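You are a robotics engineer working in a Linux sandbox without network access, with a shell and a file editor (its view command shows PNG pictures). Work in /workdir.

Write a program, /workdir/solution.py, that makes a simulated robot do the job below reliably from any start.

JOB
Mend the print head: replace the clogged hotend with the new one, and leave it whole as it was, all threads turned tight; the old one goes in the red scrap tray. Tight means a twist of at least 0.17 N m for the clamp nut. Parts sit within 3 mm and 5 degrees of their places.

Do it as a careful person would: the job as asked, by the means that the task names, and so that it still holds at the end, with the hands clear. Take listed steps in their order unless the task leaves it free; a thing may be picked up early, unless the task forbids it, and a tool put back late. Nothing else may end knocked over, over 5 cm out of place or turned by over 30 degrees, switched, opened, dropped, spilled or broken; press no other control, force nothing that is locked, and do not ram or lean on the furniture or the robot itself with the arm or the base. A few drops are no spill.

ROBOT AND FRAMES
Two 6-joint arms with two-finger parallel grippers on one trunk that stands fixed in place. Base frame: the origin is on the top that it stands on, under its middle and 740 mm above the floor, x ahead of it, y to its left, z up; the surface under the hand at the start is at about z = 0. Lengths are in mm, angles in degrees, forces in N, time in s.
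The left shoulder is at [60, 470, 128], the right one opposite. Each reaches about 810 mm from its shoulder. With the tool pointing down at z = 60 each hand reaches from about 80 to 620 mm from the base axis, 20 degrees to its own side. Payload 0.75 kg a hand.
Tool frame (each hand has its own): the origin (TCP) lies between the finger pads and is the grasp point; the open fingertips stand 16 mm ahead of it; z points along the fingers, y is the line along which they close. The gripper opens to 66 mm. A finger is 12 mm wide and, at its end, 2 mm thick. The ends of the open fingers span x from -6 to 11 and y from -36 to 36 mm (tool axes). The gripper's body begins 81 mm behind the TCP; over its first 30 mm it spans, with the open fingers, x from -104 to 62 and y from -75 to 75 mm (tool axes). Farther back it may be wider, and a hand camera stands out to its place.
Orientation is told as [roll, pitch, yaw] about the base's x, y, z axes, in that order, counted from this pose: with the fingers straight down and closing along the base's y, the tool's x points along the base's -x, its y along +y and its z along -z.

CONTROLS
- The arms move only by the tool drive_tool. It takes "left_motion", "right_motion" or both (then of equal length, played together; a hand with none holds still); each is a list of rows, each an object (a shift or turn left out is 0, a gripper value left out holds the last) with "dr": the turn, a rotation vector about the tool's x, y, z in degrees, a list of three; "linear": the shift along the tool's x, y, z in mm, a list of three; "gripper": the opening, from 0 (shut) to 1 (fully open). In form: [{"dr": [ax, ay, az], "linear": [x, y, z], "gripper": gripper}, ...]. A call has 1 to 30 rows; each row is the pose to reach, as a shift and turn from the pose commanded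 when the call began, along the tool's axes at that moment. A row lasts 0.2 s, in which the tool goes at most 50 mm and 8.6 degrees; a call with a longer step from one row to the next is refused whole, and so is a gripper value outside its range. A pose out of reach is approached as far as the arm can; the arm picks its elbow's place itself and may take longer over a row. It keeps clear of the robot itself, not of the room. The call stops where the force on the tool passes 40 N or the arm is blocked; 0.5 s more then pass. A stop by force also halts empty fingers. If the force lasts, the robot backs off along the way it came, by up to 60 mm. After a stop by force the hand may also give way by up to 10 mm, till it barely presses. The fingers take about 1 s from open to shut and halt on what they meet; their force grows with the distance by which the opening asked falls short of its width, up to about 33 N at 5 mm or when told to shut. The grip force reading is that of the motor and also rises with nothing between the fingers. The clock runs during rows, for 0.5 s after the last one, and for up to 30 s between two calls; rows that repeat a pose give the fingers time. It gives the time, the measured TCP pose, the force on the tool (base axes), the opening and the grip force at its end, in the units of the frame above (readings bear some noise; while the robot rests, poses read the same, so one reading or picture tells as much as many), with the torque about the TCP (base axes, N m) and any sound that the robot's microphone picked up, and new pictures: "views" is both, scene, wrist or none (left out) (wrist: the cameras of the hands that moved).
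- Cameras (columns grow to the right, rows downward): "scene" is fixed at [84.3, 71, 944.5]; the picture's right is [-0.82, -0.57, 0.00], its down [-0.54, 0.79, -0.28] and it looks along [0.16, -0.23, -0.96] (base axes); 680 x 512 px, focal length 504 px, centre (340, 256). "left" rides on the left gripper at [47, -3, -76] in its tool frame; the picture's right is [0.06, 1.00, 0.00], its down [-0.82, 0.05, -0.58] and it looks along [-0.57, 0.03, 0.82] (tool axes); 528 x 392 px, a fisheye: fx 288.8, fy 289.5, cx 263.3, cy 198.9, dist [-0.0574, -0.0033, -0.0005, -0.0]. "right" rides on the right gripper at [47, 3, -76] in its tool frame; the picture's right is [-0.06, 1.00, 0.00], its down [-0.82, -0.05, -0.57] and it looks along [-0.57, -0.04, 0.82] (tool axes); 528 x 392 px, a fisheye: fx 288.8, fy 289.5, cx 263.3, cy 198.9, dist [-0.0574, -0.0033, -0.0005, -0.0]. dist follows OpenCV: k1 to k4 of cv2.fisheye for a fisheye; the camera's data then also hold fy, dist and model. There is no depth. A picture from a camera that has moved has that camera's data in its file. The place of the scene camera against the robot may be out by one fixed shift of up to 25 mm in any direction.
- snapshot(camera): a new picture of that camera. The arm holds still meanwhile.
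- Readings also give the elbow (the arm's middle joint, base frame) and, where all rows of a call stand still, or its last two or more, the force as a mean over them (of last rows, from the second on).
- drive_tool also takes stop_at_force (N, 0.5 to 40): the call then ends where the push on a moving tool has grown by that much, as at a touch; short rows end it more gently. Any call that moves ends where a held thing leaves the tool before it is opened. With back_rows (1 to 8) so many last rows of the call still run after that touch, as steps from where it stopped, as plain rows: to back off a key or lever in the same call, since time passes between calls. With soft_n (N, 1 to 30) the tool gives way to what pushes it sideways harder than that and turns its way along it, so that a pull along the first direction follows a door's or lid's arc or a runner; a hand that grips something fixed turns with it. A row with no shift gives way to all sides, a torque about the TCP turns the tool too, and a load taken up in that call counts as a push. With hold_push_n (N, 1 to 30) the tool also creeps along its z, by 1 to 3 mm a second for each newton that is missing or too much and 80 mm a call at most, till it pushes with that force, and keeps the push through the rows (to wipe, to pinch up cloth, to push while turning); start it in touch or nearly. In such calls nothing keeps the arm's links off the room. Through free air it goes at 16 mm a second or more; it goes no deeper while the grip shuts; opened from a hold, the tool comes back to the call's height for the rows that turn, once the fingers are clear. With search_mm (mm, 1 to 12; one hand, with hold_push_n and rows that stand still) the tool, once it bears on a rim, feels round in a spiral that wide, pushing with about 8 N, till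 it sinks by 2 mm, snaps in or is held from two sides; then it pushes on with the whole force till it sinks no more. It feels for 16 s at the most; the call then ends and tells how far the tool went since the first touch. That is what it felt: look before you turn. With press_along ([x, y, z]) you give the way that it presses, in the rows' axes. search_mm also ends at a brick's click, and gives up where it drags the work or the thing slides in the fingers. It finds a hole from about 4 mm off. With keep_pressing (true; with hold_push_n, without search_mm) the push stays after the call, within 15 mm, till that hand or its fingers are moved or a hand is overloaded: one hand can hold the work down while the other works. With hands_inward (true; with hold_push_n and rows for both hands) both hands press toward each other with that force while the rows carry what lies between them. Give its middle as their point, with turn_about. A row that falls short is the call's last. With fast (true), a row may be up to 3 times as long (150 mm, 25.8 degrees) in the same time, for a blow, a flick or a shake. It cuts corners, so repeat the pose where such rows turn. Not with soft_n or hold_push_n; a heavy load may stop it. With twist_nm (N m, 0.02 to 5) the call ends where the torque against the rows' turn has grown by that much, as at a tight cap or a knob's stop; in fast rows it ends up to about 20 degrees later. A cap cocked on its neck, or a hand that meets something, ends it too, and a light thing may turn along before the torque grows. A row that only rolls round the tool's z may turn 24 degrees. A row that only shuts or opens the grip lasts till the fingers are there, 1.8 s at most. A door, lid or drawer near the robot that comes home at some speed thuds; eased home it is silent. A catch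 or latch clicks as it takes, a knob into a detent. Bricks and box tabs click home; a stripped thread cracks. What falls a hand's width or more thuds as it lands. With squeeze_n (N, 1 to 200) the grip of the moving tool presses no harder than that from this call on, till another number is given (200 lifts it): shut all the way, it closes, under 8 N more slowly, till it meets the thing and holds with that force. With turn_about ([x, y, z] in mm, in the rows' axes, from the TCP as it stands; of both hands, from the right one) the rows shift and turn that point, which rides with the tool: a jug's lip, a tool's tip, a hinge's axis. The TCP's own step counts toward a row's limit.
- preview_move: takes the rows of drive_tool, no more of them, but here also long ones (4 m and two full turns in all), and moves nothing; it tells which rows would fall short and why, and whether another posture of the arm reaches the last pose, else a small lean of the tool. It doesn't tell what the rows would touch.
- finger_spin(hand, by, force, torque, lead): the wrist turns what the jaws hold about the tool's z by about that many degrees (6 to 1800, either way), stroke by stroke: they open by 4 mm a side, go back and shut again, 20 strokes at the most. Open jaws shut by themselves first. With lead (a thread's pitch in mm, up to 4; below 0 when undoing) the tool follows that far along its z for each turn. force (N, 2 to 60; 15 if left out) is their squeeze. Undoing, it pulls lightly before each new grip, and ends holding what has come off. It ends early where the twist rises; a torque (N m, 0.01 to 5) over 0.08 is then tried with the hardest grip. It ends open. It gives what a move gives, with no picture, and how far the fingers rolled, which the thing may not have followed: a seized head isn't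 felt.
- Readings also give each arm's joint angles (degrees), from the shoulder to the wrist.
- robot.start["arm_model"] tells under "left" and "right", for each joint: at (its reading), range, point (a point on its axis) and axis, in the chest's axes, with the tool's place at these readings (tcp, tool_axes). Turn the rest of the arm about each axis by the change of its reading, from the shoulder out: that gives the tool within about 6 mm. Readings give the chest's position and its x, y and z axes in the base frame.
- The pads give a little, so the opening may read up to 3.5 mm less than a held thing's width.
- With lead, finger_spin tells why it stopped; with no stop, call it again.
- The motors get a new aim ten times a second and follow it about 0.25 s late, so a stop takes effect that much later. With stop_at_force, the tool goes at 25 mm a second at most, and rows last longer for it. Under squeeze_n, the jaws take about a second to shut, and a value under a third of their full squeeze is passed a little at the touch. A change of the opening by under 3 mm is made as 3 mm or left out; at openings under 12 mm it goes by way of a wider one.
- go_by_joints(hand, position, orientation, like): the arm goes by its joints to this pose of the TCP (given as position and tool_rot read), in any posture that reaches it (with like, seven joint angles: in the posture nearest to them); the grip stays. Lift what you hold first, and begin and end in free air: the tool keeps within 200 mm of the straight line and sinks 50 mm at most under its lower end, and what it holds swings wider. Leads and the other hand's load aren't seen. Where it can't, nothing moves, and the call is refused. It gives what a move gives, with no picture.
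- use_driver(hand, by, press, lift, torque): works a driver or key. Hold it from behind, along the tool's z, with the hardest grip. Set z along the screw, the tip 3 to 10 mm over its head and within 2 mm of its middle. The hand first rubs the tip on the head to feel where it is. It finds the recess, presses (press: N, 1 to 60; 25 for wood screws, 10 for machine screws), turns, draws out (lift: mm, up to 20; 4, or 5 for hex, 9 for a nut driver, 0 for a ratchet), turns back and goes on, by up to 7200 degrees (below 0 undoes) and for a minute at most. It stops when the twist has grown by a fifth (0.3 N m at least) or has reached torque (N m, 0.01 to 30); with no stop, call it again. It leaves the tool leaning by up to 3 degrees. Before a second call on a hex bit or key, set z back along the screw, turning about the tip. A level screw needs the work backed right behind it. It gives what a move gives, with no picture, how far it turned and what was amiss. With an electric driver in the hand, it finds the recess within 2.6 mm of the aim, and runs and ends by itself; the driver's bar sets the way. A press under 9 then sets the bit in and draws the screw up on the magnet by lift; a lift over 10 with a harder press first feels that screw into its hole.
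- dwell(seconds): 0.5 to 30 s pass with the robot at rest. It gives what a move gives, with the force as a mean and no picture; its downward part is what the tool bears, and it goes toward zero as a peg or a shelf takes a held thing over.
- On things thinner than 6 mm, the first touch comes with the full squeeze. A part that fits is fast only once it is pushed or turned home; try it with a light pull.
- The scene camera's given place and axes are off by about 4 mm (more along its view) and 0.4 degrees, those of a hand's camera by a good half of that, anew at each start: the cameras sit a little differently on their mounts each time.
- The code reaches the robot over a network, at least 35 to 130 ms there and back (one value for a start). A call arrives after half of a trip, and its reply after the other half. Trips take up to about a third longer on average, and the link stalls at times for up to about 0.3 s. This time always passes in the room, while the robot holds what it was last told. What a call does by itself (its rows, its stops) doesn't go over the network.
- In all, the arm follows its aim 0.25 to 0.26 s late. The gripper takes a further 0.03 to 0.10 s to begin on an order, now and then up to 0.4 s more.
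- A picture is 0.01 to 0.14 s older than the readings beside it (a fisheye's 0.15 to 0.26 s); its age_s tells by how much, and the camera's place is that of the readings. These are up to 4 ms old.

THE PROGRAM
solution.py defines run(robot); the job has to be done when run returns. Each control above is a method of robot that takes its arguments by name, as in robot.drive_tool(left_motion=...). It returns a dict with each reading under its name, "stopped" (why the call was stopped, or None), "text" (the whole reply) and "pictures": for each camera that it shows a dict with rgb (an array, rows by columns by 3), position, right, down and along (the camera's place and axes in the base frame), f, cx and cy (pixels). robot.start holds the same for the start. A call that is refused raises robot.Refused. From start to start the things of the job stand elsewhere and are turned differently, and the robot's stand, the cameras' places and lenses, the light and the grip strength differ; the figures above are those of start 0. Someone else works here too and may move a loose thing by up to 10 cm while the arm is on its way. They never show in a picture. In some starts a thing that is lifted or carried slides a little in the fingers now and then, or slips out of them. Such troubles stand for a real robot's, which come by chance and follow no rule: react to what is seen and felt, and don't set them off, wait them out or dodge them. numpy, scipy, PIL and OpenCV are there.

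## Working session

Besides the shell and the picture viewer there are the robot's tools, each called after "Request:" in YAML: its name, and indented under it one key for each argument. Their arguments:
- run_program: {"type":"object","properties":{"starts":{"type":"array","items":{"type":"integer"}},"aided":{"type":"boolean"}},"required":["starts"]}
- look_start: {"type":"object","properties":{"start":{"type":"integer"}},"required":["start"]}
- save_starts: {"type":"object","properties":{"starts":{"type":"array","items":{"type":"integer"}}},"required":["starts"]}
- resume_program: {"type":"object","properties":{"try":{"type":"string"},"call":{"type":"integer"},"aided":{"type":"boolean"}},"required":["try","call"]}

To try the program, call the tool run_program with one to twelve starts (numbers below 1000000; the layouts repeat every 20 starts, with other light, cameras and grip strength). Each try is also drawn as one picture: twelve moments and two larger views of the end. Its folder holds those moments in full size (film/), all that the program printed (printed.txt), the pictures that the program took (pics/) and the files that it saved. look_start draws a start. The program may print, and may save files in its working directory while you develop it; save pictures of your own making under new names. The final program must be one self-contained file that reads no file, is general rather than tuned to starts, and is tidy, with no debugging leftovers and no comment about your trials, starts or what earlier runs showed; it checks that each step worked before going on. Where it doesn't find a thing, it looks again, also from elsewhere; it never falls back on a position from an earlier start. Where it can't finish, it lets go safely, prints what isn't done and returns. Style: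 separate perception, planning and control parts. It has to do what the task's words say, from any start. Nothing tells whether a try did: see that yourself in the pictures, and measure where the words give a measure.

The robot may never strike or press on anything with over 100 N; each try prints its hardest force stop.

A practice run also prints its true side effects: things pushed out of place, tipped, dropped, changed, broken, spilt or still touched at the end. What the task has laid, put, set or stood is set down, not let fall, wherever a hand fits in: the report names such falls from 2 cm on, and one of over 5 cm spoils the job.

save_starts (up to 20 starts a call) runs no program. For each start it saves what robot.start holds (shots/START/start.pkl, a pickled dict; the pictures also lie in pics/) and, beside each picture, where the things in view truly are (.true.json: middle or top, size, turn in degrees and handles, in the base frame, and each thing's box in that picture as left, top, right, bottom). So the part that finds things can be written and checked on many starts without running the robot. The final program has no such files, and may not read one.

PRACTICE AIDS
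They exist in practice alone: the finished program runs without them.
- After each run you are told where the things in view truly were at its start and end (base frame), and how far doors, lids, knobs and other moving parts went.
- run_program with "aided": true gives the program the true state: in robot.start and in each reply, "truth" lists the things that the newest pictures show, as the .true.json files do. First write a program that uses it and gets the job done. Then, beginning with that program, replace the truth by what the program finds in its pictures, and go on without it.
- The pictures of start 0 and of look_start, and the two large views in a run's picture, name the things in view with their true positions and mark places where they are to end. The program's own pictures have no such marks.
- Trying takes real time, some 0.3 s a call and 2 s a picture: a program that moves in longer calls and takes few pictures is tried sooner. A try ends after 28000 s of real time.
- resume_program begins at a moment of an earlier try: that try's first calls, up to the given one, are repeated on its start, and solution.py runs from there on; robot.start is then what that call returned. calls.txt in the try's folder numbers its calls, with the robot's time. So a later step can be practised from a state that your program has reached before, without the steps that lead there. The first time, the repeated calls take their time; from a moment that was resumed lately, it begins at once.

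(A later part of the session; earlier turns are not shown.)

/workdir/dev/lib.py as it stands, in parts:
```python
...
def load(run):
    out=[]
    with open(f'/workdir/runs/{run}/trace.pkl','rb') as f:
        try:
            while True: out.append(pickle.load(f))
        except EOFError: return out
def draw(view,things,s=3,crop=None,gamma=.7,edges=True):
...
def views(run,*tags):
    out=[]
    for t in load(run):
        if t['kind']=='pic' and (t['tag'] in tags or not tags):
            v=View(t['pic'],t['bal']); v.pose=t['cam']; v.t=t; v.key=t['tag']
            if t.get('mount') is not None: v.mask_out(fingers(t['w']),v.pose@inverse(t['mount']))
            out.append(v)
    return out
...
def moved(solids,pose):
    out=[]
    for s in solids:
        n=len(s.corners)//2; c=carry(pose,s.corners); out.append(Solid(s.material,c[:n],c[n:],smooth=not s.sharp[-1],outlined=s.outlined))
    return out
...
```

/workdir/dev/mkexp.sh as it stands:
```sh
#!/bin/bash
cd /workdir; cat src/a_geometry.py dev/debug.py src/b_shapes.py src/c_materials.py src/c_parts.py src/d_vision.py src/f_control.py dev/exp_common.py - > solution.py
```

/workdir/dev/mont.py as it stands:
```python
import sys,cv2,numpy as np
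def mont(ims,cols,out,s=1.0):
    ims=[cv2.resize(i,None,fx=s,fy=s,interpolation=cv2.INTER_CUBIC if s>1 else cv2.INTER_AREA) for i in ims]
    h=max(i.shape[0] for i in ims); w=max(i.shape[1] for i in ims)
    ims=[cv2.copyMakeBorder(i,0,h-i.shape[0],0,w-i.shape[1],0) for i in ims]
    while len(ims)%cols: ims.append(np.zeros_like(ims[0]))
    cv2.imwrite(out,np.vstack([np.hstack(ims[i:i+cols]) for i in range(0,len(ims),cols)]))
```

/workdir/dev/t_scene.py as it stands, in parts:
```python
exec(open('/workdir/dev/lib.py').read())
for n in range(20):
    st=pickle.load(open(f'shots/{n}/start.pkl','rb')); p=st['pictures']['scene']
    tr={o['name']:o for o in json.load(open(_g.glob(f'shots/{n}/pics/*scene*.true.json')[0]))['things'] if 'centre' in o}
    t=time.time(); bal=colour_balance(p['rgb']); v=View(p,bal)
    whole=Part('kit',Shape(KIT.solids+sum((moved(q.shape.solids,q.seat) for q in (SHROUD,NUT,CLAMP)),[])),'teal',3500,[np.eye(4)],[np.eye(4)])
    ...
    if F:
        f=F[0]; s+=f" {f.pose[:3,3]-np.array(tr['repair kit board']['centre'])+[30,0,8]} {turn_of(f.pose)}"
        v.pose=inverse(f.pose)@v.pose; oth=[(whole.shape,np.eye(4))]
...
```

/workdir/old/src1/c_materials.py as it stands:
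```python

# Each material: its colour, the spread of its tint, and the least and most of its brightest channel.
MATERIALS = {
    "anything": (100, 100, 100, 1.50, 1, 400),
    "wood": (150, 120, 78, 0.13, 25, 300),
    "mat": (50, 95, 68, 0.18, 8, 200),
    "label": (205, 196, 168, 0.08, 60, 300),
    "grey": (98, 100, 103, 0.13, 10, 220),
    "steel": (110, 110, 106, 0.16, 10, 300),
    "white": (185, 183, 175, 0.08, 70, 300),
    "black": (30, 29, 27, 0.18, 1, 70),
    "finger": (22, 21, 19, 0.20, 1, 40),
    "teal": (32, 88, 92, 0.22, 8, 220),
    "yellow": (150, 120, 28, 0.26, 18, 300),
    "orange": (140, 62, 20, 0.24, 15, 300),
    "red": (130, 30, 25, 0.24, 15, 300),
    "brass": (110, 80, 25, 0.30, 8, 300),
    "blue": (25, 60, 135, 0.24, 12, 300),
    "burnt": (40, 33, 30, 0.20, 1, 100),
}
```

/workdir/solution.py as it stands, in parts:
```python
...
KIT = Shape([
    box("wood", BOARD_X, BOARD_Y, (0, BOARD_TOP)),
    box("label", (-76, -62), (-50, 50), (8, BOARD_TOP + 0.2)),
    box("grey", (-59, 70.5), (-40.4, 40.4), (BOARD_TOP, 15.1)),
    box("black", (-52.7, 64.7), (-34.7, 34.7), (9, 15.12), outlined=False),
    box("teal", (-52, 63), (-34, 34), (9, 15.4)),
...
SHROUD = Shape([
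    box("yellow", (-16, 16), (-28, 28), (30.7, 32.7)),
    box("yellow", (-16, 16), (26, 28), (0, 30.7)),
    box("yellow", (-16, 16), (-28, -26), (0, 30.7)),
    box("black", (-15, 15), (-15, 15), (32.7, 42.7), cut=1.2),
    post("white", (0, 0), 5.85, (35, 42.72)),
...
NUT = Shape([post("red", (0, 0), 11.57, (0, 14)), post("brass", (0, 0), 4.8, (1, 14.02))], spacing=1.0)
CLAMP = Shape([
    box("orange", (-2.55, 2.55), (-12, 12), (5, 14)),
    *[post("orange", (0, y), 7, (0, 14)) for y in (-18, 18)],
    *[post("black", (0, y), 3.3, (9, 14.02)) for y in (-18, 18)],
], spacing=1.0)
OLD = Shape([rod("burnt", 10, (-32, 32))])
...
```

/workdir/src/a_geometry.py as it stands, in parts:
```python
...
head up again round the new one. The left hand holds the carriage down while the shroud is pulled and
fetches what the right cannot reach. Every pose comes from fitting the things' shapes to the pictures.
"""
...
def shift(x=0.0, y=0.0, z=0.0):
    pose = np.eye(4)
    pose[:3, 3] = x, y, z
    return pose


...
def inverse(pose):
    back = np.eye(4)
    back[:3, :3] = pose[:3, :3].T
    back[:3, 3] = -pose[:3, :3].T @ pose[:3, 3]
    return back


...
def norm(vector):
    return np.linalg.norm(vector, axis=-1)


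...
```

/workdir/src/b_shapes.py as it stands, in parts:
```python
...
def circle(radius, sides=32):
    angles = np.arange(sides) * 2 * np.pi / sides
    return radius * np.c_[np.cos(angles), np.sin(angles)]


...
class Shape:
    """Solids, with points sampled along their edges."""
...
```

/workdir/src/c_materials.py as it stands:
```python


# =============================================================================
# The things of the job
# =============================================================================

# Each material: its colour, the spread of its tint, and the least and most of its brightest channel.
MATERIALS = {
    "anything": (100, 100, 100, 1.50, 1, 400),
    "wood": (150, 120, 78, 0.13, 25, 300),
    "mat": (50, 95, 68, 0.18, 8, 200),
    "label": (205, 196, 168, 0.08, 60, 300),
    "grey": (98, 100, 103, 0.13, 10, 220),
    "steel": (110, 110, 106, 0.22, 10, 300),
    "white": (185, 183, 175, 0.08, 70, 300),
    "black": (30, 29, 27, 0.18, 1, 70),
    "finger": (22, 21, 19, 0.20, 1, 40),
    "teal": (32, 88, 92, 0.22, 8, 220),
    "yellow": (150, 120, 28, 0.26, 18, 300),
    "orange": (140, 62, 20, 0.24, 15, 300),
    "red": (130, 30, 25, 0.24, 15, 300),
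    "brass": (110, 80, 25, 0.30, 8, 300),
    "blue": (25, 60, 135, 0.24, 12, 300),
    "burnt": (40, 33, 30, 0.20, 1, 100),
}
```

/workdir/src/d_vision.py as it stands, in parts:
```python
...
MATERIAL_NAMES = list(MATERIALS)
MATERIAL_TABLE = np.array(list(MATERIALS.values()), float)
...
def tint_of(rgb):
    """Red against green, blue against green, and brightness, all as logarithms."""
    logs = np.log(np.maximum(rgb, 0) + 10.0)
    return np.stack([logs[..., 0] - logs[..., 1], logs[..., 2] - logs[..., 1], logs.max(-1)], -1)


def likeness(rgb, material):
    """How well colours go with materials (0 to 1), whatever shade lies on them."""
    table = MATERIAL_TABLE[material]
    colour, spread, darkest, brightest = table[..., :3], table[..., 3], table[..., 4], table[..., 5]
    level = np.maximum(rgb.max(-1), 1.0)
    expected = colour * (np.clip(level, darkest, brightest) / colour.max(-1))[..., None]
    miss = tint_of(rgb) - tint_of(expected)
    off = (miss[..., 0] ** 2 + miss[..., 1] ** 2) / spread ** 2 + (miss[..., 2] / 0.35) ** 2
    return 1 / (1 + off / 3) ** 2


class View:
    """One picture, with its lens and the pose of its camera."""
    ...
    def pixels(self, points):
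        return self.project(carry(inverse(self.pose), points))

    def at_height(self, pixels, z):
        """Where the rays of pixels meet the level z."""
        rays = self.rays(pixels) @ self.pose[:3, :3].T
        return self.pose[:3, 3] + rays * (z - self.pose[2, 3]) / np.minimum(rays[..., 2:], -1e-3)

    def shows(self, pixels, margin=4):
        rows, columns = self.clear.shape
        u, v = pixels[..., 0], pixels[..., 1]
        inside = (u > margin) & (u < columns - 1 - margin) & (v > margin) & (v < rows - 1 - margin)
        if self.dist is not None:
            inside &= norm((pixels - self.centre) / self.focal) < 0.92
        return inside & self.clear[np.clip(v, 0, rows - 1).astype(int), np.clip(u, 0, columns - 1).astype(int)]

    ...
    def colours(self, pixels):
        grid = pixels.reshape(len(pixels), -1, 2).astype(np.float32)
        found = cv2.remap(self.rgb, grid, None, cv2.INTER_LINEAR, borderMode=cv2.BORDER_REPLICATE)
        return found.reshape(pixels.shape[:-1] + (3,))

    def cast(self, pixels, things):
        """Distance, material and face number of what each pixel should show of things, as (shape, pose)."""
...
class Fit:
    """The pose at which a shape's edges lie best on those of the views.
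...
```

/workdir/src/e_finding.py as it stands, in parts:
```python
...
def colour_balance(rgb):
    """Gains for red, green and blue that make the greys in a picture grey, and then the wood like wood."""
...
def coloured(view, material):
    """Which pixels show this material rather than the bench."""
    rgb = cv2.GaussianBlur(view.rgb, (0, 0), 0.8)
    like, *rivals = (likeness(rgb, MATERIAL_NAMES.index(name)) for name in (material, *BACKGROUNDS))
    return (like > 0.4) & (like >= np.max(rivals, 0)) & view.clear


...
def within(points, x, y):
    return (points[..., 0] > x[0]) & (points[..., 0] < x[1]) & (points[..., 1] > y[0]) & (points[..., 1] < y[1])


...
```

View /workdir/view/a.png

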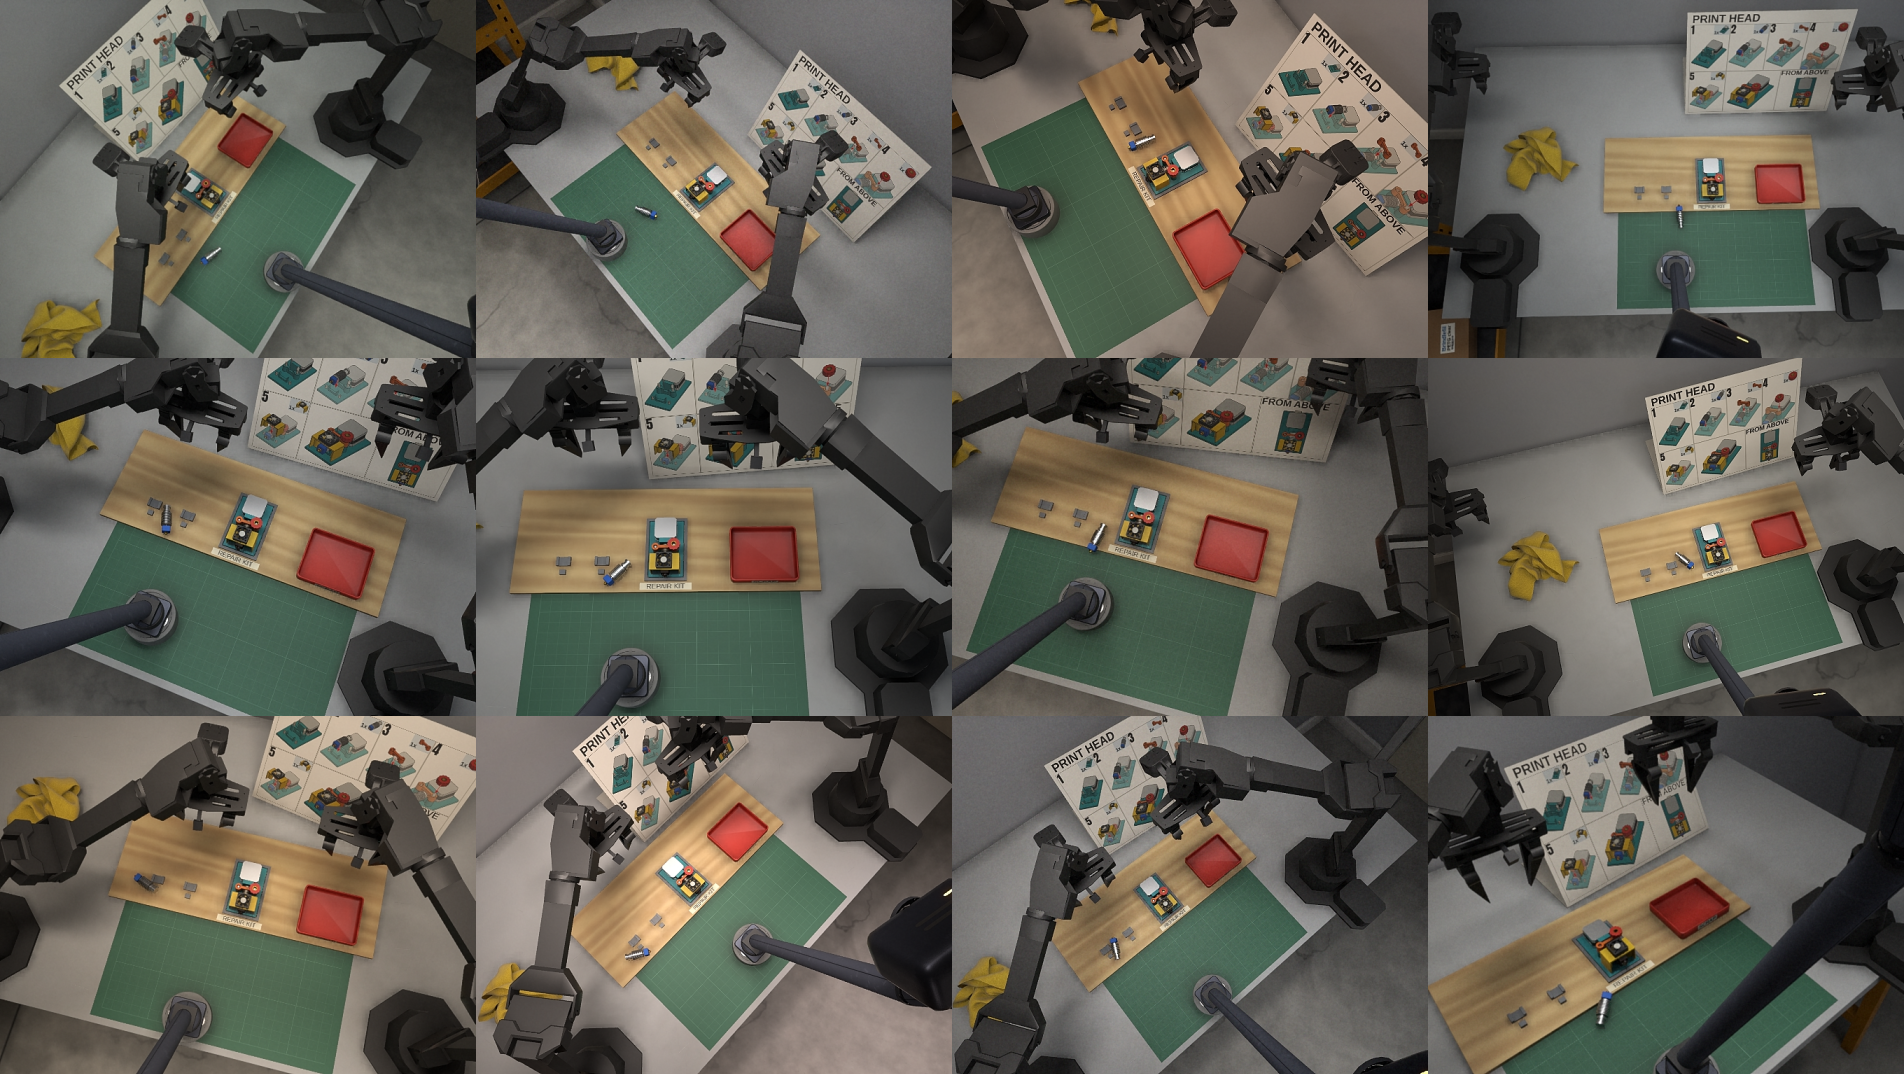

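```bash
cd /workdir && cat > /tmp/a.py <<'E'
exec(open('/workdir/dev/lib.py').read())
whole=Shape(KIT.solids+sum((moved(q.shape.solids,q.seat) for q in (SHROUD,NUT,CLAMP)),[])+moved(TRAY.shape.solids,shift(-10,-190,9.3)))
ims=[]; acc={}
for n in range(20):
    st=pickle.load(open(f'shots/{n}/start.pkl','rb')); p=st['pictures']['scene']
    tr={o['name']:o for o in json.load(open(_g.glob(f'shots/{n}/pics/*scene*.true.json')[0]))['things'] if 'centre' in o}
    bal=colour_balance(p['rgb']); v=View(p,bal)
    W=shift(*(np.array(tr['repair kit board']['centre'])-[30,0,8]))
    f=max((Fit([v],whole,W,(15,15,15,.5,.5,.5),reaches=(16,8,4,2),start=W@shift(a,b)) for a in(-15,0,15) for b in (-15,0,15)),key=lambda f:f.score)
    v.pose=inverse(f.pose)@v.pose
    px=np.argwhere(np.ones((512,680)))[:,::-1].astype(float); px=px[within(v.at_height(px,10),(-100,160),(-320,320))]
    d,m,_=v.cast(px,[(whole,np.eye(4))]); M=np.zeros((512,680),np.uint8); M[px[:,1].astype(int),px[:,0].astype(int)]=m
    s=f'{n} {bal} {f.score:.2f} {f.state}'
    for name in ('wood','teal','yellow','red','orange','label','grey'):
        k=cv2.erode((M==MATERIAL_NAMES.index(name)).astype(np.uint8),np.ones((3,3)))>0
        if k.any(): s+=f' {name} {np.median(v.rgb[k],0).astype(int)}'
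    print(s.replace('  ',' '))
    if n<8:
        a=draw(v,[],s=4,crop=((0,0,20),55),gamma=1)
        v.rgb=np.stack([coloured(v,'yellow'),coloured(v,'teal'),coloured(v,'blue')],-1)*255.
        ims+=[a,draw(v,[],s=4,crop=((0,0,20),55))]
mont(ims,4,'view/a.png')
E
python3 /tmp/a.py
```

```text
0 [1.07 1.  0.94] 0.35 [ 5.01 -11.69 -8.86 -0.18  0.1  0.18] wood [132 105 71] teal [45 71 66] yellow [174 141 57] red [136 46 36] orange [134 82 55] label [176 161 130] grey [83 80 74]
1 [1.04 1.  0.91] 0.36 [-21.78  2.21 -9.38  0.3  0.2  0.55] wood [165 132 85] teal [ 61 107 100] yellow [207 167 59] red [169 71 60] orange [135 75 42] label [204 186 149] grey [112 106 96]
2 [0.95 1.  0.99] 0.40 [-4.69 -5.28 -9.75 0.35 -0.11 0.29] wood [136 108 76] teal [57 98 92] yellow [182 147 53] red [166 74 63] orange [195 117 67] label [209 194 157] grey [99 94 86]
3 [1.07 1.  0.9 ] 0.41 [ 3.84 12.89 -12.93 -0.05  0.15  0.01] wood [181 145 94] teal [ 66 106 99] yellow [199 160 63] red [173 66 54] orange [195 115 74] label [183 166 134] grey [115 109 99]
4 [1.05 1.  0.91] 0.49 [ 15.12 -8.3 -22.34 -0.02  0.16  0.07] wood [149 119 77] teal [49 91 85] yellow [195 156 55] red [158 62 51] orange [171 97 53] label [210 193 155] grey [100 96 88]
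5 [1.05 1.  0.92] 0.45 [-14.59  9.85 -13.95 -0.05  0.39  0.23] wood [151 121 79] teal [51 93 88] yellow [198 160 57] red [143 53 44] orange [179 102 59] label [214 197 159] grey [107 103 94]
6 [1.02 1.  0.95] 0.45 [-2.44 0.62 -7.77 0.48 0.1 -0.09] wood [146 116 75] teal [54 92 87] yellow [182 148 58] red [158 70 59] orange [177 103 62] label [190 175 141] grey [97 92 85]
7 [1.04 1.  0.94] 0.42 [ 15.03 -0.95 -13.05 -0.01  0.07  0.19] wood [189 151 97] teal [ 69 114 106] yellow [209 167 64] red [161 58 47] orange [225 135 91] label [192 173 141] grey [125 119 108]
8 [0.98 1.  0.99] 0.40 [ 8.85 1.08 -7.83 0.  0.22 0.05] wood [151 120 77] teal [ 64 104 97] yellow [209 171 69] red [160 66 55] orange [201 120 75] label [218 202 165] grey [110 105 96]
9 [1.  1.  0.94] 0.41 [ -8.63 -17.58 -18.15 -0.19  0.21  0.05] wood [190 153 99] teal [ 85 138 129] yellow [251 208 87] red [201 75 61] orange [242 153 100] label [223 210 170] grey [147 140 126]
10 [1.04 1.  0.91] 0.41 [ 5.38 -1.64 -7.62 0.15 0.14 0.27] wood [155 124 81] teal [56 97 92] yellow [206 165 67] red [141 50 41] orange [208 127 83] label [191 175 139] grey [109 104 95]
11 [1.04 1.  0.93] 0.47 [ 8.9  1.59 -13.24  0.16  0.29  0.09] wood [146 117 75] teal [35 72 67] yellow [148 114 33] red [115 34 25] orange [114 54 20] label [188 174 141] grey [90 87 80]
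12 [0.98 1.  0.97] 0.37 [ -4.94 -13.01 -8.79  0.09  0.23  0.31] wood [148 118 77] teal [53 95 89] yellow [193 155 55] red [153 60 50] orange [124 62 31] label [180 165 134] grey [99 93 83]
13 [1.01 1.  0.94] 0.43 [ 3.92 -8.93 -16.06 -0.07  0.5  -0.03] wood [161 129 83] teal [59 99 92] yellow [191 154 59] red [174 77 65] orange [186 108 65] label [199 182 148] grey [105 100 91]
14 [1.02 1.  0.94] 0.36 [-16.19 -0.17 -13.88  0.2  0.33  0.21] wood [192 154 100] teal [ 68 116 107] yellow [223 178 66] red [204 88 73] orange [163 93 54] label [227 211 170] grey [127 120 108]
15 [1.1 1.  0.87] 0.41 [ -6.96  5.4 -11.74 -0.24  0.22 -0.11] wood [201 161 104] teal [ 63 114 105] yellow [218 174 63] red [167 55 43] orange [198 118 70] label [201 181 141] grey [124 118 104]
16 [1.02 1.  0.88] 0.49 [ 4.86 -13.92 -12.41  0.13  0.22  0.17] wood [156 125 81] teal [ 59 103 96] yellow [205 165 62] red [171 74 63] orange [195 111 66] label [223 205 163] grey [112 108 99]
17 [0.91 1.  1.01] 0.35 [ 2.31 -7.49 -5.15 0.05 0.06 0.21] wood [153 122 80] teal [45 87 83] yellow [116 83 24] red [102 72 61] orange [98 40 9] label [203 188 155] grey [100 95 87]
18 [0.99 1.  0.97] 0.39 [ -5.29  9.78 -13.18  0.44 -0.01 -0.07] wood [140 112 73] teal [59 97 91] yellow [186 152 61] red [152 65 55] orange [183 107 71] label [172 159 129] grey [101 97 87]Traceback (most recent call last):
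  File "/tmp/a.py", line 8, in <module>
    W=shift(*(np.array(tr['repair kit board']['centre'])-[30,0,8]))
                       ~~^^^^^^^^^^^^^^^^^^^^
KeyError: 'repair kit board'
```

View /workdir/view/a.png

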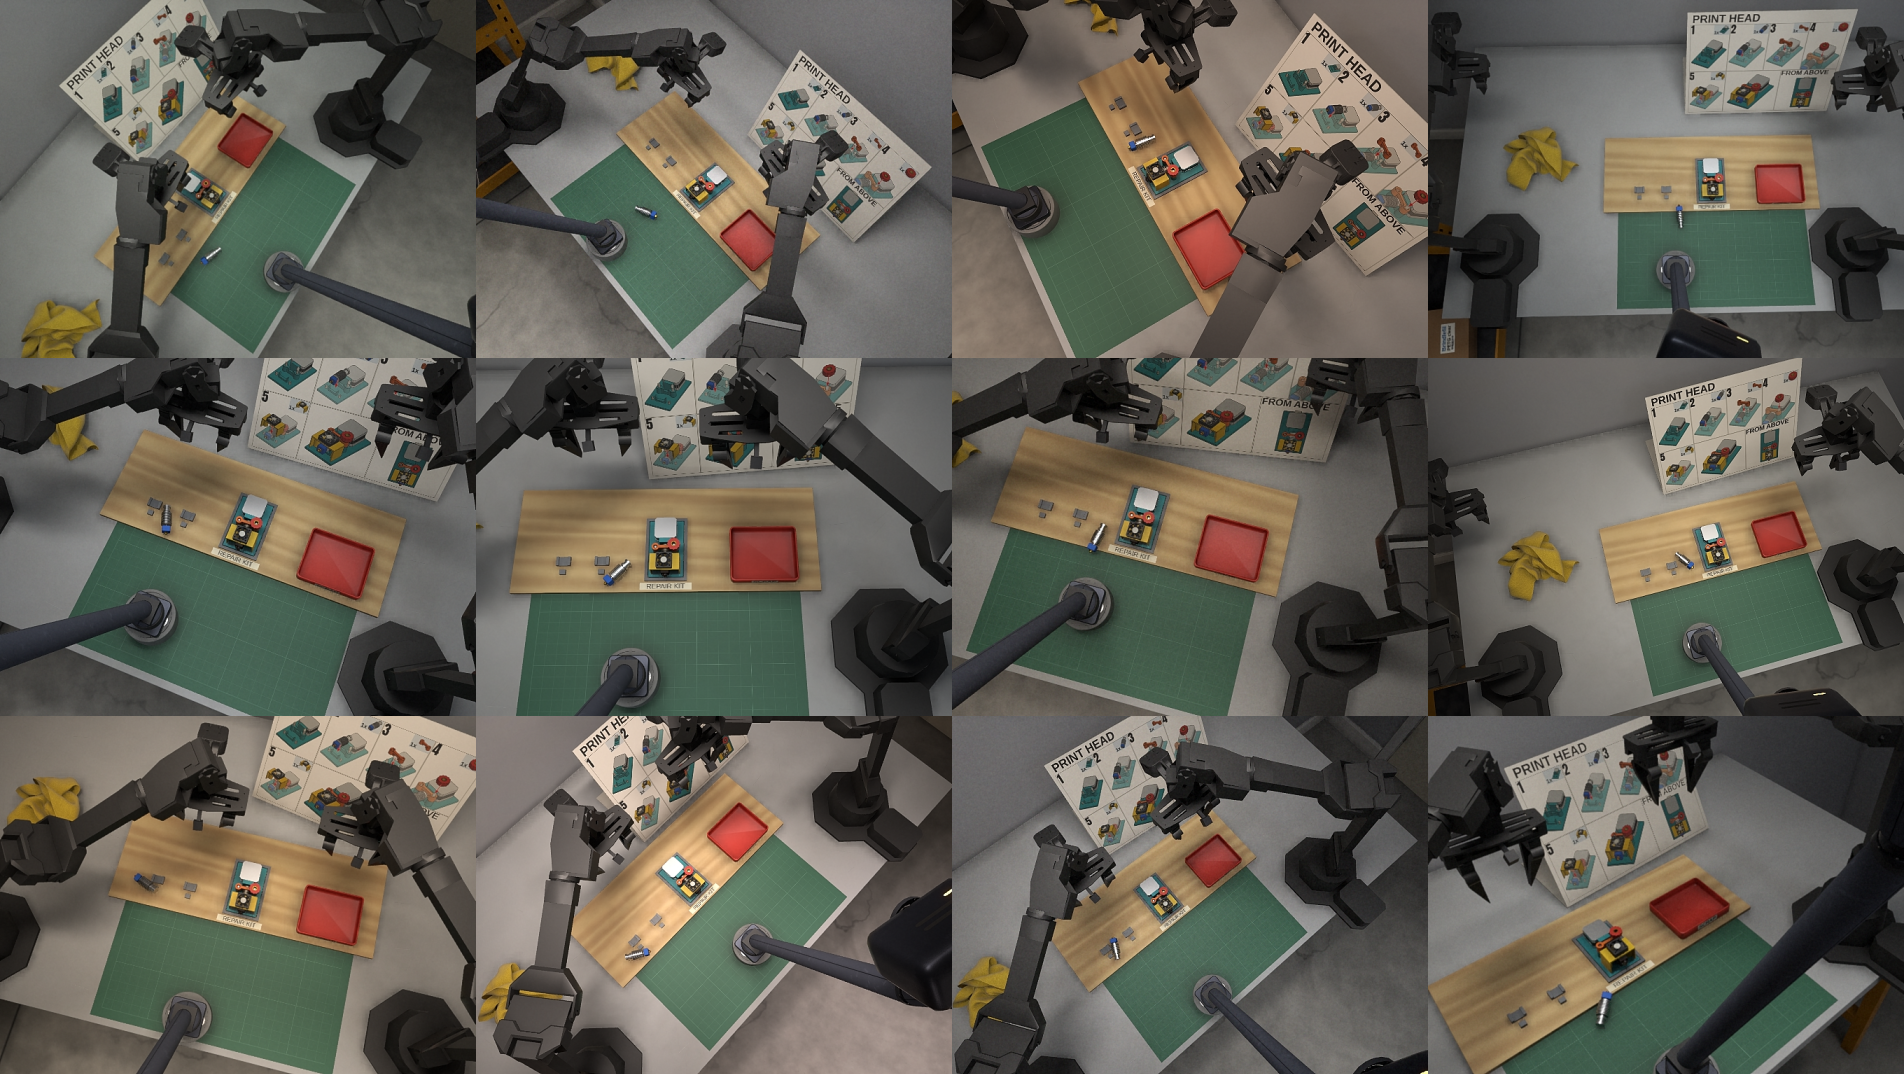

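```bash
cd /workdir && sed -i 's/"wood": (150, 120, 78/"wood": (149, 124, 87/' src/c_materials.py && cat >> dev/lib.py <<'E'
ORIGIN={n:o for o,ns in {(290,-55):(0,1,2,8,10,11,12,17,18),(240,-105):(3,4,7,14,15,19),(240,-55):(5,),(190,-55):(6,13,16),(240,-5):(9,)}.items() for n in ns}
E
cat > dev/colours.py <<'E'
exec(open('/workdir/dev/lib.py').read())
whole=Shape(KIT.solids+sum((moved(q.shape.solids,q.seat) for q in (SHROUD,NUT,CLAMP)),[])+moved(TRAY.shape.solids,shift(-10,-190,9.3)))
acc={}; rng=np.random.default_rng(0)
def add(v,things,src,er=3):
    px=np.argwhere(v.clear)[:,::-1].astype(float); px=px[within(v.at_height(px,10),(-100,160),(-320,320))&v.shows(px)]
    d,m,_=v.cast(px,things); M=np.zeros(v.clear.shape,np.uint8); M[px[:,1].astype(int),px[:,0].astype(int)]=m
    for i,name in enumerate(MATERIAL_NAMES):
        k=cv2.erode((M==i).astype(np.uint8),np.ones((er,er)))>0
        if k.any() and i: acc.setdefault((name,src),[]).append(rng.permutation(v.rgb[k])[:150])
    t=tint_of(v.rgb); k=cv2.erode(((t[...,1]>.3)&(t[...,0]<-.15)).astype(np.uint8),np.ones((2,2)))>0
    if k.any(): acc.setdefault(('blue',src),[]).append(rng.permutation(v.rgb[k])[:150])
    P=np.c_[rng.uniform(-130,-100,300),rng.uniform(-200,-30,300),np.zeros(300)]; q=v.pixels(P); q=q[v.shows(q)]
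    if len(q): acc.setdefault(('mat',src),[]).append(v.colours(q))
for n in range(20):
    st=pickle.load(open(f'shots/{n}/start.pkl','rb')); p=st['pictures']['scene']
    bal=colour_balance(p['rgb']); v=View(p,bal); W=shift(*ORIGIN[n])
    f=max((Fit([v],whole,W,(15,15,15,.5,.5,.5),reaches=(16,8,4,2),start=W@shift(a,b)) for a in(-15,0,15) for b in (-15,0,15)),key=lambda f:f.score)
    v.pose=inverse(f.pose)@v.pose
    if f.score>.38: add(v,[(whole,np.eye(4))],0)
for run in ('011_start0','012_start0','015_start0','017_start0','010_start6','007_start1','007_start6'):
    try: V=views(run)
    except Exception as e: print(run,e); continue
    for v in V[:12]:
        parts=v.t.get('parts',dict(shroud=SHROUD.seat,nut=NUT.seat,clamp=CLAMP.seat)); print(run,v.key,list(parts),v.t['bal'],colour_balance(v.t['pic']['rgb']))
        th=[(KIT,np.eye(4)),(TRAY.shape,shift(-10,-190,9.3))]+[(q.shape,q.seat) for k,q in (('shroud',SHROUD),('nut',NUT),('clamp',CLAMP),('old',OLD)) if k in parts]
        if v.key!='cal': add(v,th,1,7)
pickle.dump(acc,open('dev/colours.pkl','wb'))
E
python3 dev/colours.py | awk 'NR%4==0' | head -30
cat > /tmp/b.py <<'E'
exec(open('/workdir/dev/lib.py').read())
acc=pickle.load(open('dev/colours.pkl','rb'))
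im=np.full((1000,1300,3),255,np.uint8)
def P(t): return np.c_[500+t[...,0]*450,400-t[...,1]*450].astype(int)
for (name,src),L in acc.items():
    c=np.vstack(L); t=tint_of(c)
    for p,col in zip(P(t),c): cv2.circle(im,tuple(map(int,p)),1+(src==0)*0,tuple(map(int,col[::-1])),-1)
for name,m in MATERIALS.items():
    p=tuple(map(int,P(tint_of(np.array([m[:3]],float)))[0])); cv2.drawMarker(im,p,(255,0,255),0,12,2); cv2.putText(im,name,p,0,.6,(0,0,0),1)
cv2.imwrite('view/a.png',im)
E
python3 /tmp/b.py
```

```text
011_start0  ['shroud', 'nut', 'clamp', 'old'] [1.   1.   1.03] [1.03 1.   0.99]
011_start0  ['shroud', 'nut', 'clamp', 'old'] [0.99 1.   1.04] [1.01 1.   1.  ]
011_start0 pulled ['shroud', 'nut', 'clamp', 'old'] [0.99 1.   1.04] [1.01 1.   1.  ]
012_start0  ['shroud', 'nut', 'clamp', 'old'] [1.   1.   1.03] [1.03 1.   0.99]
012_start0  ['shroud', 'nut', 'clamp', 'old'] [0.99 1.   1.04] [1.02 1.   1.  ]
012_start0 pulled ['shroud', 'nut', 'clamp', 'old'] [0.99 1.   1.04] [1.01 1.   1.  ]
015_start0 back ['clamp', 'old', 'nut'] [0.99 1.   1.04] [1.01 1.   1.  ]
015_start0 pulled ['clamp', 'old', 'nut'] [0.99 1.   1.04] [1.02 1.   1.  ]
015_start0 rolled ['clamp', 'old', 'nut'] [0.99 1.   1.04] [1.01 1.   1.  ]
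017_start0 clamp ['clamp', 'old', 'nut'] [0.99 1.   1.04] [1.02 1.   1.01]
017_start0 pre ['clamp', 'old', 'nut'] [0.99 1.   1.04] [1.01 1.   1.  ]
017_start0 hot ['old', 'nut', 'clamp'] [0.99 1.   1.04] [1.01 1.   1.  ]
```

View /workdir/view/a.png

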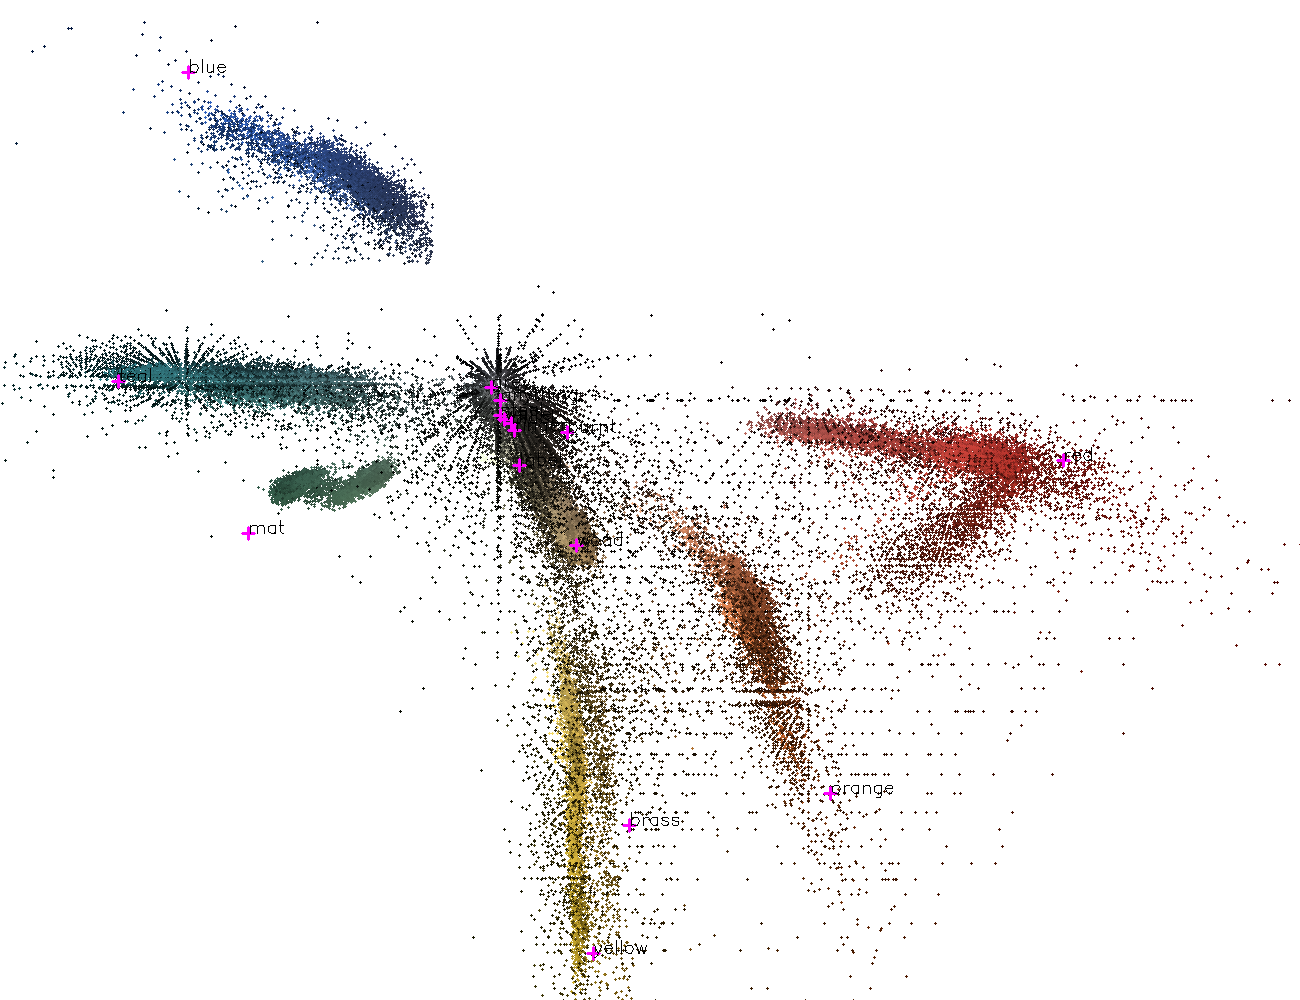

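```bash
cd /workdir && cat > src/c_materials.py <<'E'


# =============================================================================
# The things of the job
# =============================================================================

# Each material: its tint (see tint_of) under sheen and at its deepest, the spread about that
# stretch of tints, and the least and the most of its brightest channel.
MATERIALS = {
    "anything": (0.00, 0.00, 0.01, 0.00, 1.50, 1, 400),
    "wood": (0.11, -0.23, 0.19, -0.36, 0.09, 25, 300),
    "mat": (-0.25, -0.15, -0.50, -0.21, 0.09, 8, 200),
    "label": (0.04, -0.12, 0.05, -0.16, 0.07, 60, 300),
    "grey": (-0.02, 0.03, 0.04, -0.07, 0.11, 10, 220),
    "steel": (0.00, 0.00, 0.06, -0.12, 0.20, 10, 300),
    "white": (0.00, -0.02, 0.02, -0.07, 0.08, 70, 300),
    "black": (0.00, 0.00, 0.06, -0.10, 0.16, 1, 70),
    "finger": (0.00, 0.00, 0.08, -0.12, 0.18, 1, 40),
    "burnt": (0.05, -0.03, 0.16, -0.12, 0.18, 1, 100),
    "teal": (-0.32, 0.00, -0.95, 0.08, 0.12, 8, 220),
    "yellow": (0.14, -0.58, 0.19, -1.35, 0.13, 18, 300),
    "orange": (0.42, -0.28, 0.68, -0.80, 0.13, 15, 300),
    "red": (0.65, -0.06, 1.25, -0.22, 0.19, 15, 300),
    "brass": (0.15, -0.40, 0.28, -0.90, 0.22, 8, 300),
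    "blue": (-0.18, 0.36, -0.65, 0.64, 0.15, 12, 300),
}
E
python3 - <<'E'
s=open('src/d_vision.py').read()
a=s.index('    table = MATERIAL_TABLE[material]'); b=s.index('    return 1 / (1 + off / 3) ** 2')
s=s[:a]+'''    table, tint = MATERIAL_TABLE[material], tint_of(rgb)
    from_pale, stretch = tint[..., :2] - table[..., :2], table[..., 2:4] - table[..., :2]
    depth = np.clip((from_pale * stretch).sum(-1) / (stretch ** 2).sum(-1), 0, 1)
    shade = tint[..., 2] - np.clip(tint[..., 2], np.log(table[..., 5] + 10), np.log(table[..., 6] + 10))
    off = (norm(from_pale - depth[..., None] * stretch) / table[..., 4]) ** 2 + (shade / 0.35) ** 2
'''+s[b:]
open('src/d_vision.py','w').write(s)
s=open('dev/t_scene.py').read()
s=s.replace("    t=time.time()","    tr['repair kit board']=dict(centre=[ORIGIN[n][0]+30,ORIGIN[n][1],8])\n    t=time.time()")
open('dev/t_scene.py','w').write(s)
E
python3 dev/t_scene.py
```

```text
0 [1.01 1.  1.05] kit 0.37 0.05 0.04 0.04 [ 4.53 -11.17 -6.82] [-0.21 0.07 0.43] | 0.48 [-2. -0. -0.] 2 | 0.46 [ -1. -1. -12.] 1 10.0s
1 [0.98 1.  1.02] kit 0.47 0.05 0.04 0.03 [-22.49  1.29 -5.72] [0.04 0.59 0.81] | 0.46 [-0. 2. -0.] -1 | 0.37 [ -1. -1. -12.] -0 10.1s
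2 [0.9 1.  1.09] kit 0.44 0.04 0.04 0.04 [-5.32 -7.56 -3.94] [-0.11 -0.3  0.33] | 0.47 [ 1. -0. -1.] 1 | 0.52 [ -0.  1. -13.] -0 9.6s
3 [1.01 1.  1.01] kit 0.53 0.05 0.05 0.04 [ 2.74 13.46 -9.46] [0.07 0.46 0.19] | 0.44 [-1. -0. 6.] 0 | 0.47 [ -0. -0. -12.] -0 9.7s
4 [1.  1.  1.02] kit 0.57 0.06 0.06 0.05 [ 13.36 -9.1 -17.72] [-0.41 0.59 -0.03] | 0.56 [-0. 1. -1.] 0 | 0.54 [ 0.  1. -12.] -0 8.8s
5 [0.99 1.  1.02] kit 0.58 0.07 0.05 0.05 [-15.49  9.54 -11.45] [-0.28 0.75 0.18] | 0.56 [ 1. -0. -1.] 0 | 0.53 [ -0.  0. -11.] -0 9.2s
6 [0.96 1.  1.06] kit 0.56 0.06 0.05 0.05 [-2.41 0.81 -7.2 ] [0.41 0.1 0.04] | 0.53 [ 1. 0. -1.] 1 | 0.63 [ -1. -1. -11.] -0 7.8s
7 [0.97 1.  1.05] kit 0.54 0.06 0.05 0.04 [12.05 1.28 -5.27] [0.48 0.27 0.44] | 0.58 [ 1. -1. -1.] -1 | 0.47 [ 1. -1. -12.] -0 9.6s
8 [0.93 1.  1.1 ] kit 0.56 0.05 0.04 0.03 [ 8.6  1.07 -6.95] [-0.08 0.48 0.34] | 0.51 [ 1. -0. -1.] 0 | 0.50 [ -1. -0. -12.] -0 8.9s
9 [0.93 1.  1.05] kit 0.50 0.08 0.05 0.05 [-10.97 -16.1 -11.48] [0.18 0.86 0.16] | 0.58 [ 1. -1. -1.] 0 | 0.49 [ 1. -1. -13.] 0 9.4s
10 [0.98 1.  1.02] kit 0.51 0.05 0.05 0.05 [ 4.62 -1.33 -5.97] [0.12 0.26 0.72] | 0.59 [ 1. -0. 0.] -1 | 0.48 [ -1. -1. -13.] -0 9.8s
11 [0.99 1.  1.02] kit 0.55 0.06 0.04 0.04 [ 8.16  1.94 -12.18] [0.15 0.37 0.12] | 0.40 [ 3. -2. -2.] 2 | 0.51 [ 1. -1. -13.] 0 9.3s
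12 [0.93 1.  1.07] kit 0.49 0.05 0.04 0.03 [ -5.71 -13.25 -5.87] [-0.39 0.85 0.49] | 0.55 [ 0. -0. -1.] -0 | 0.47 [ -1. -1. -13.] -0 9.6s
13 [0.95 1.  1.05] kit 0.57 0.06 0.05 0.04 [ 3.49 -8.86 -14.36] [-0.36 0.84 -0.05] | 0.46 [-1. -1. -0.] 4 | 0.65 [ -0. -1. -12.] -0 8.8s
14 [0.96 1.  1.06] kit 0.50 0.04 0.04 0.04 [-16.7  -0.17 -12.29] [0.02 0.67 0.22] | 0.55 [ 2. 4. -7.] 2 | 0.47 [ 0. -1. -14.] -0 9.5s
15 [1.04 1.  0.98] kit 0.50 0.06 0.04 0.04 [-10.42  9.3  -2.59] [0.17 0.74 0.26] | 0.53 [-0. -0. -2.] -1 | 0.43 [ -1. -1. -12.] 1 9.6s
16 [0.97 1.  0.99] kit 0.59 0.06 0.05 0.04 [ 3.38 -15.25 -7.52] [-0.28 0.64 0.05] | 0.61 [ 0. -0. 0.] 0 | 0.59 [ 0.  0. -12.] -0 9.2s
17 [0.85 1.  1.11] kit 0.43 0.04 0.04 0.03 [ 1.73 -8.3 -3.51] [-0.1  0.15 0.19] | 0.55 [-1. -0. -0.] 2 | 0.09 [ -0. 29. -12.] -1 8.7s
18 [0.94 1.  1.08] kit 0.49 0.06 0.04 0.04 [-6.86 9.05 -7.9 ] [0.03 0.2 0.13] | 0.48 [ 1. -0. -0.] -1 | 0.42 [ -1. -0. -13.] -0 9.6s
19 [0.99 1.  1.01] kit 0.51 0.05 0.04 0.04 [ -9.41  9.94 -10.76] [-0.12 0.72 -0.15] | 0.47 [0. 1. 0.] -1 | 0.47 [ -1.  1. -12.] 0 10.2s/workdir/src/e_finding.py:19: RuntimeWarning: invalid value encountered in log
  alike = ratios[norm(np.log(ratios)) < spread]
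```

```bash
cd /workdir && ls runs/015_start0 runs/017_start0 | head -40; for r in 015 017; do f=$(ls runs/${r}_start0/*.py | head -1); echo $f; sed -n '/^def run/,$p' $f; done; python3 - <<'E'
import json,glob
for n in range(20):
    tr={o['name']:o for o in json.load(open(glob.glob(f'shots/{n}/pics/*scene*.true.json')[0]))['things'] if 'centre' in o}
    o=tr['new hotend']; print(n,o['centre'],o['yaw'],o['tilt'],end=' | ')
E
```

```text
runs/015_start0:
calls.txt
dbg.txt
film
film.png
pics
printed.txt
solution.py
trace.pkl

runs/017_start0:
calls.txt
dbg.txt
film
film.png
pics
printed.txt
solution.py
trace.pkl
runs/015_start0/solution.py
def run(robot):
    A=resume(robot,'012_start0'); A.parts={k:SEATS[k] for k in ('clamp','old')}; A.parts['nut']=shift(0,-18,49)
    z=67
    for k in range(4):
        A.grip(36,n=1); roll(A,160); A.look('back'); A.settle(down(0,-18,z,yaw=yaw_of(A.pose)),tries=5); A.say('pre')
        A.grip(15,n=2); A.say('shut'); z0=A.pose[2,3]; c=A.command.copy()
        for i in range(3):
            A.push((0,0,2.5)); A.say('pull')
            if A.pose[2,3]>z0+2.5 or A.force[2]<-2.5: break
        A.look('pulled')
        A.drive([c]*2)
        roll(A,-160); A.say('rolled'); A.look('rolled'); z+=.9
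    save(A)
runs/017_start0/solution.py
def run(robot):
    A=resume(robot,'015_start0'); A.parts={k:SEATS[k] for k in ('clamp','old')}
    A.go(down(0,-18,85,yaw=-139)); A.go(down(0,-18,85),hold=2); A.look('nuthand'); A.go(down(30,-80,80)); A.to(down(30,-80,31),across=1,height=1); setdown(A); A.grip(66); A.go(down(30,-80,95)); A.parts['nut']=shift(30,-80,9.3)
    around(A,0,0,86,'clamp')
    A.go(down(-2,0,70,pitch=-15),hold=2); A.look(); A.to(down(0,0,49,pitch=-15),speed=8,tries=6); A.look('pre'); A.grip(40); A.look('clampgrip'); A.say('grip')
    for z in (52,55,60,66,74,88):
        A.go(down(0,0,z,pitch=-15),hold=1); A.say('lift')
        if A.force[2]<-4: return
    A.parts.pop('clamp'); A.look('clamphand')
    A.go(down(-35,-83,88,pitch=-15)); A.to(down(-35,-83,31,pitch=-15),across=1,height=1); setdown(A); A.grip(60); A.go(down(-35,-83,88,pitch=-15)); A.parts['clamp']=shift(-35,-83,9.3); A.grip(66)
    around(A,-10,0,86,'hot')
    A.go(down(-20,0,70,pitch=-15),hold=2); A.grip(34); A.look(); A.to(down(-19,0,41,pitch=-15),speed=8,tries=6); A.look('pre'); A.grip(10); A.look('hotgrip'); A.say('grip')
    save(A)
    for z in (44,47,52,60,70,88):
        A.go(down(-19,0,z,pitch=-15),hold=1); A.say('lift')
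        if A.force[2]<-4: return
    A.parts.pop('old'); A.look('hothand')
    A.go(down(-5,-190,88,pitch=-15)); A.to(down(-5,-190,38,pitch=-15),across=1,height=1); A.look('tray'); setdown(A); A.grip(40); A.go(down(-5,-190,88,pitch=-15)); A.grip(66); A.look('tray')
    around(A,-10,0,86,'bare')
    A.go(down(-35,-83,85)); around(A,-35,-83,72,'parked',yaws=(60,170))
    save(A)
0 [177.0, 72.0, 11.0] -19.0 112 | 1 [126.0, -4.0, 11.0] 25.0 22 | 2 [266.0, 31.0, 20.0] 84.0 91 | 3 [147.0, -16.0, 14.0] 95.0 12 | 4 [194.0, 54.0, 20.0] -68.0 14 | 5 [195.0, 39.0, 20.0] -135.0 80 | 6 [130.0, 21.0, 20.0] -100.0 6 | 7 [224.0, -18.0, 20.0] -56.0 13 | 8 [255.0, 169.0, 21.0] 157.0 7 | 9 [189.0, 210.0, 20.0] -33.0 5 | 10 [258.0, 122.0, 20.0] 66.0 5 | 11 [192.0, 22.0, 13.0] 45.0 14 | 12 [198.0, 102.0, 11.0] -1.0 109 | 13 [122.0, 123.0, 20.0] 84.0 9 | 14 [217.0, 94.0, 24.0] -85.0 6 | 15 [241.0, 90.0, 22.0] 40.0 9 | 16 [137.0, 99.0, 20.0] 155.0 9 | 17 [263.0, 171.0, 20.0] 92.0 9 | 18 [156.0, 67.0, 11.0] 1.0 159 | 19 [85.0, 30.0, 11.0] 6.0 12 | 
```

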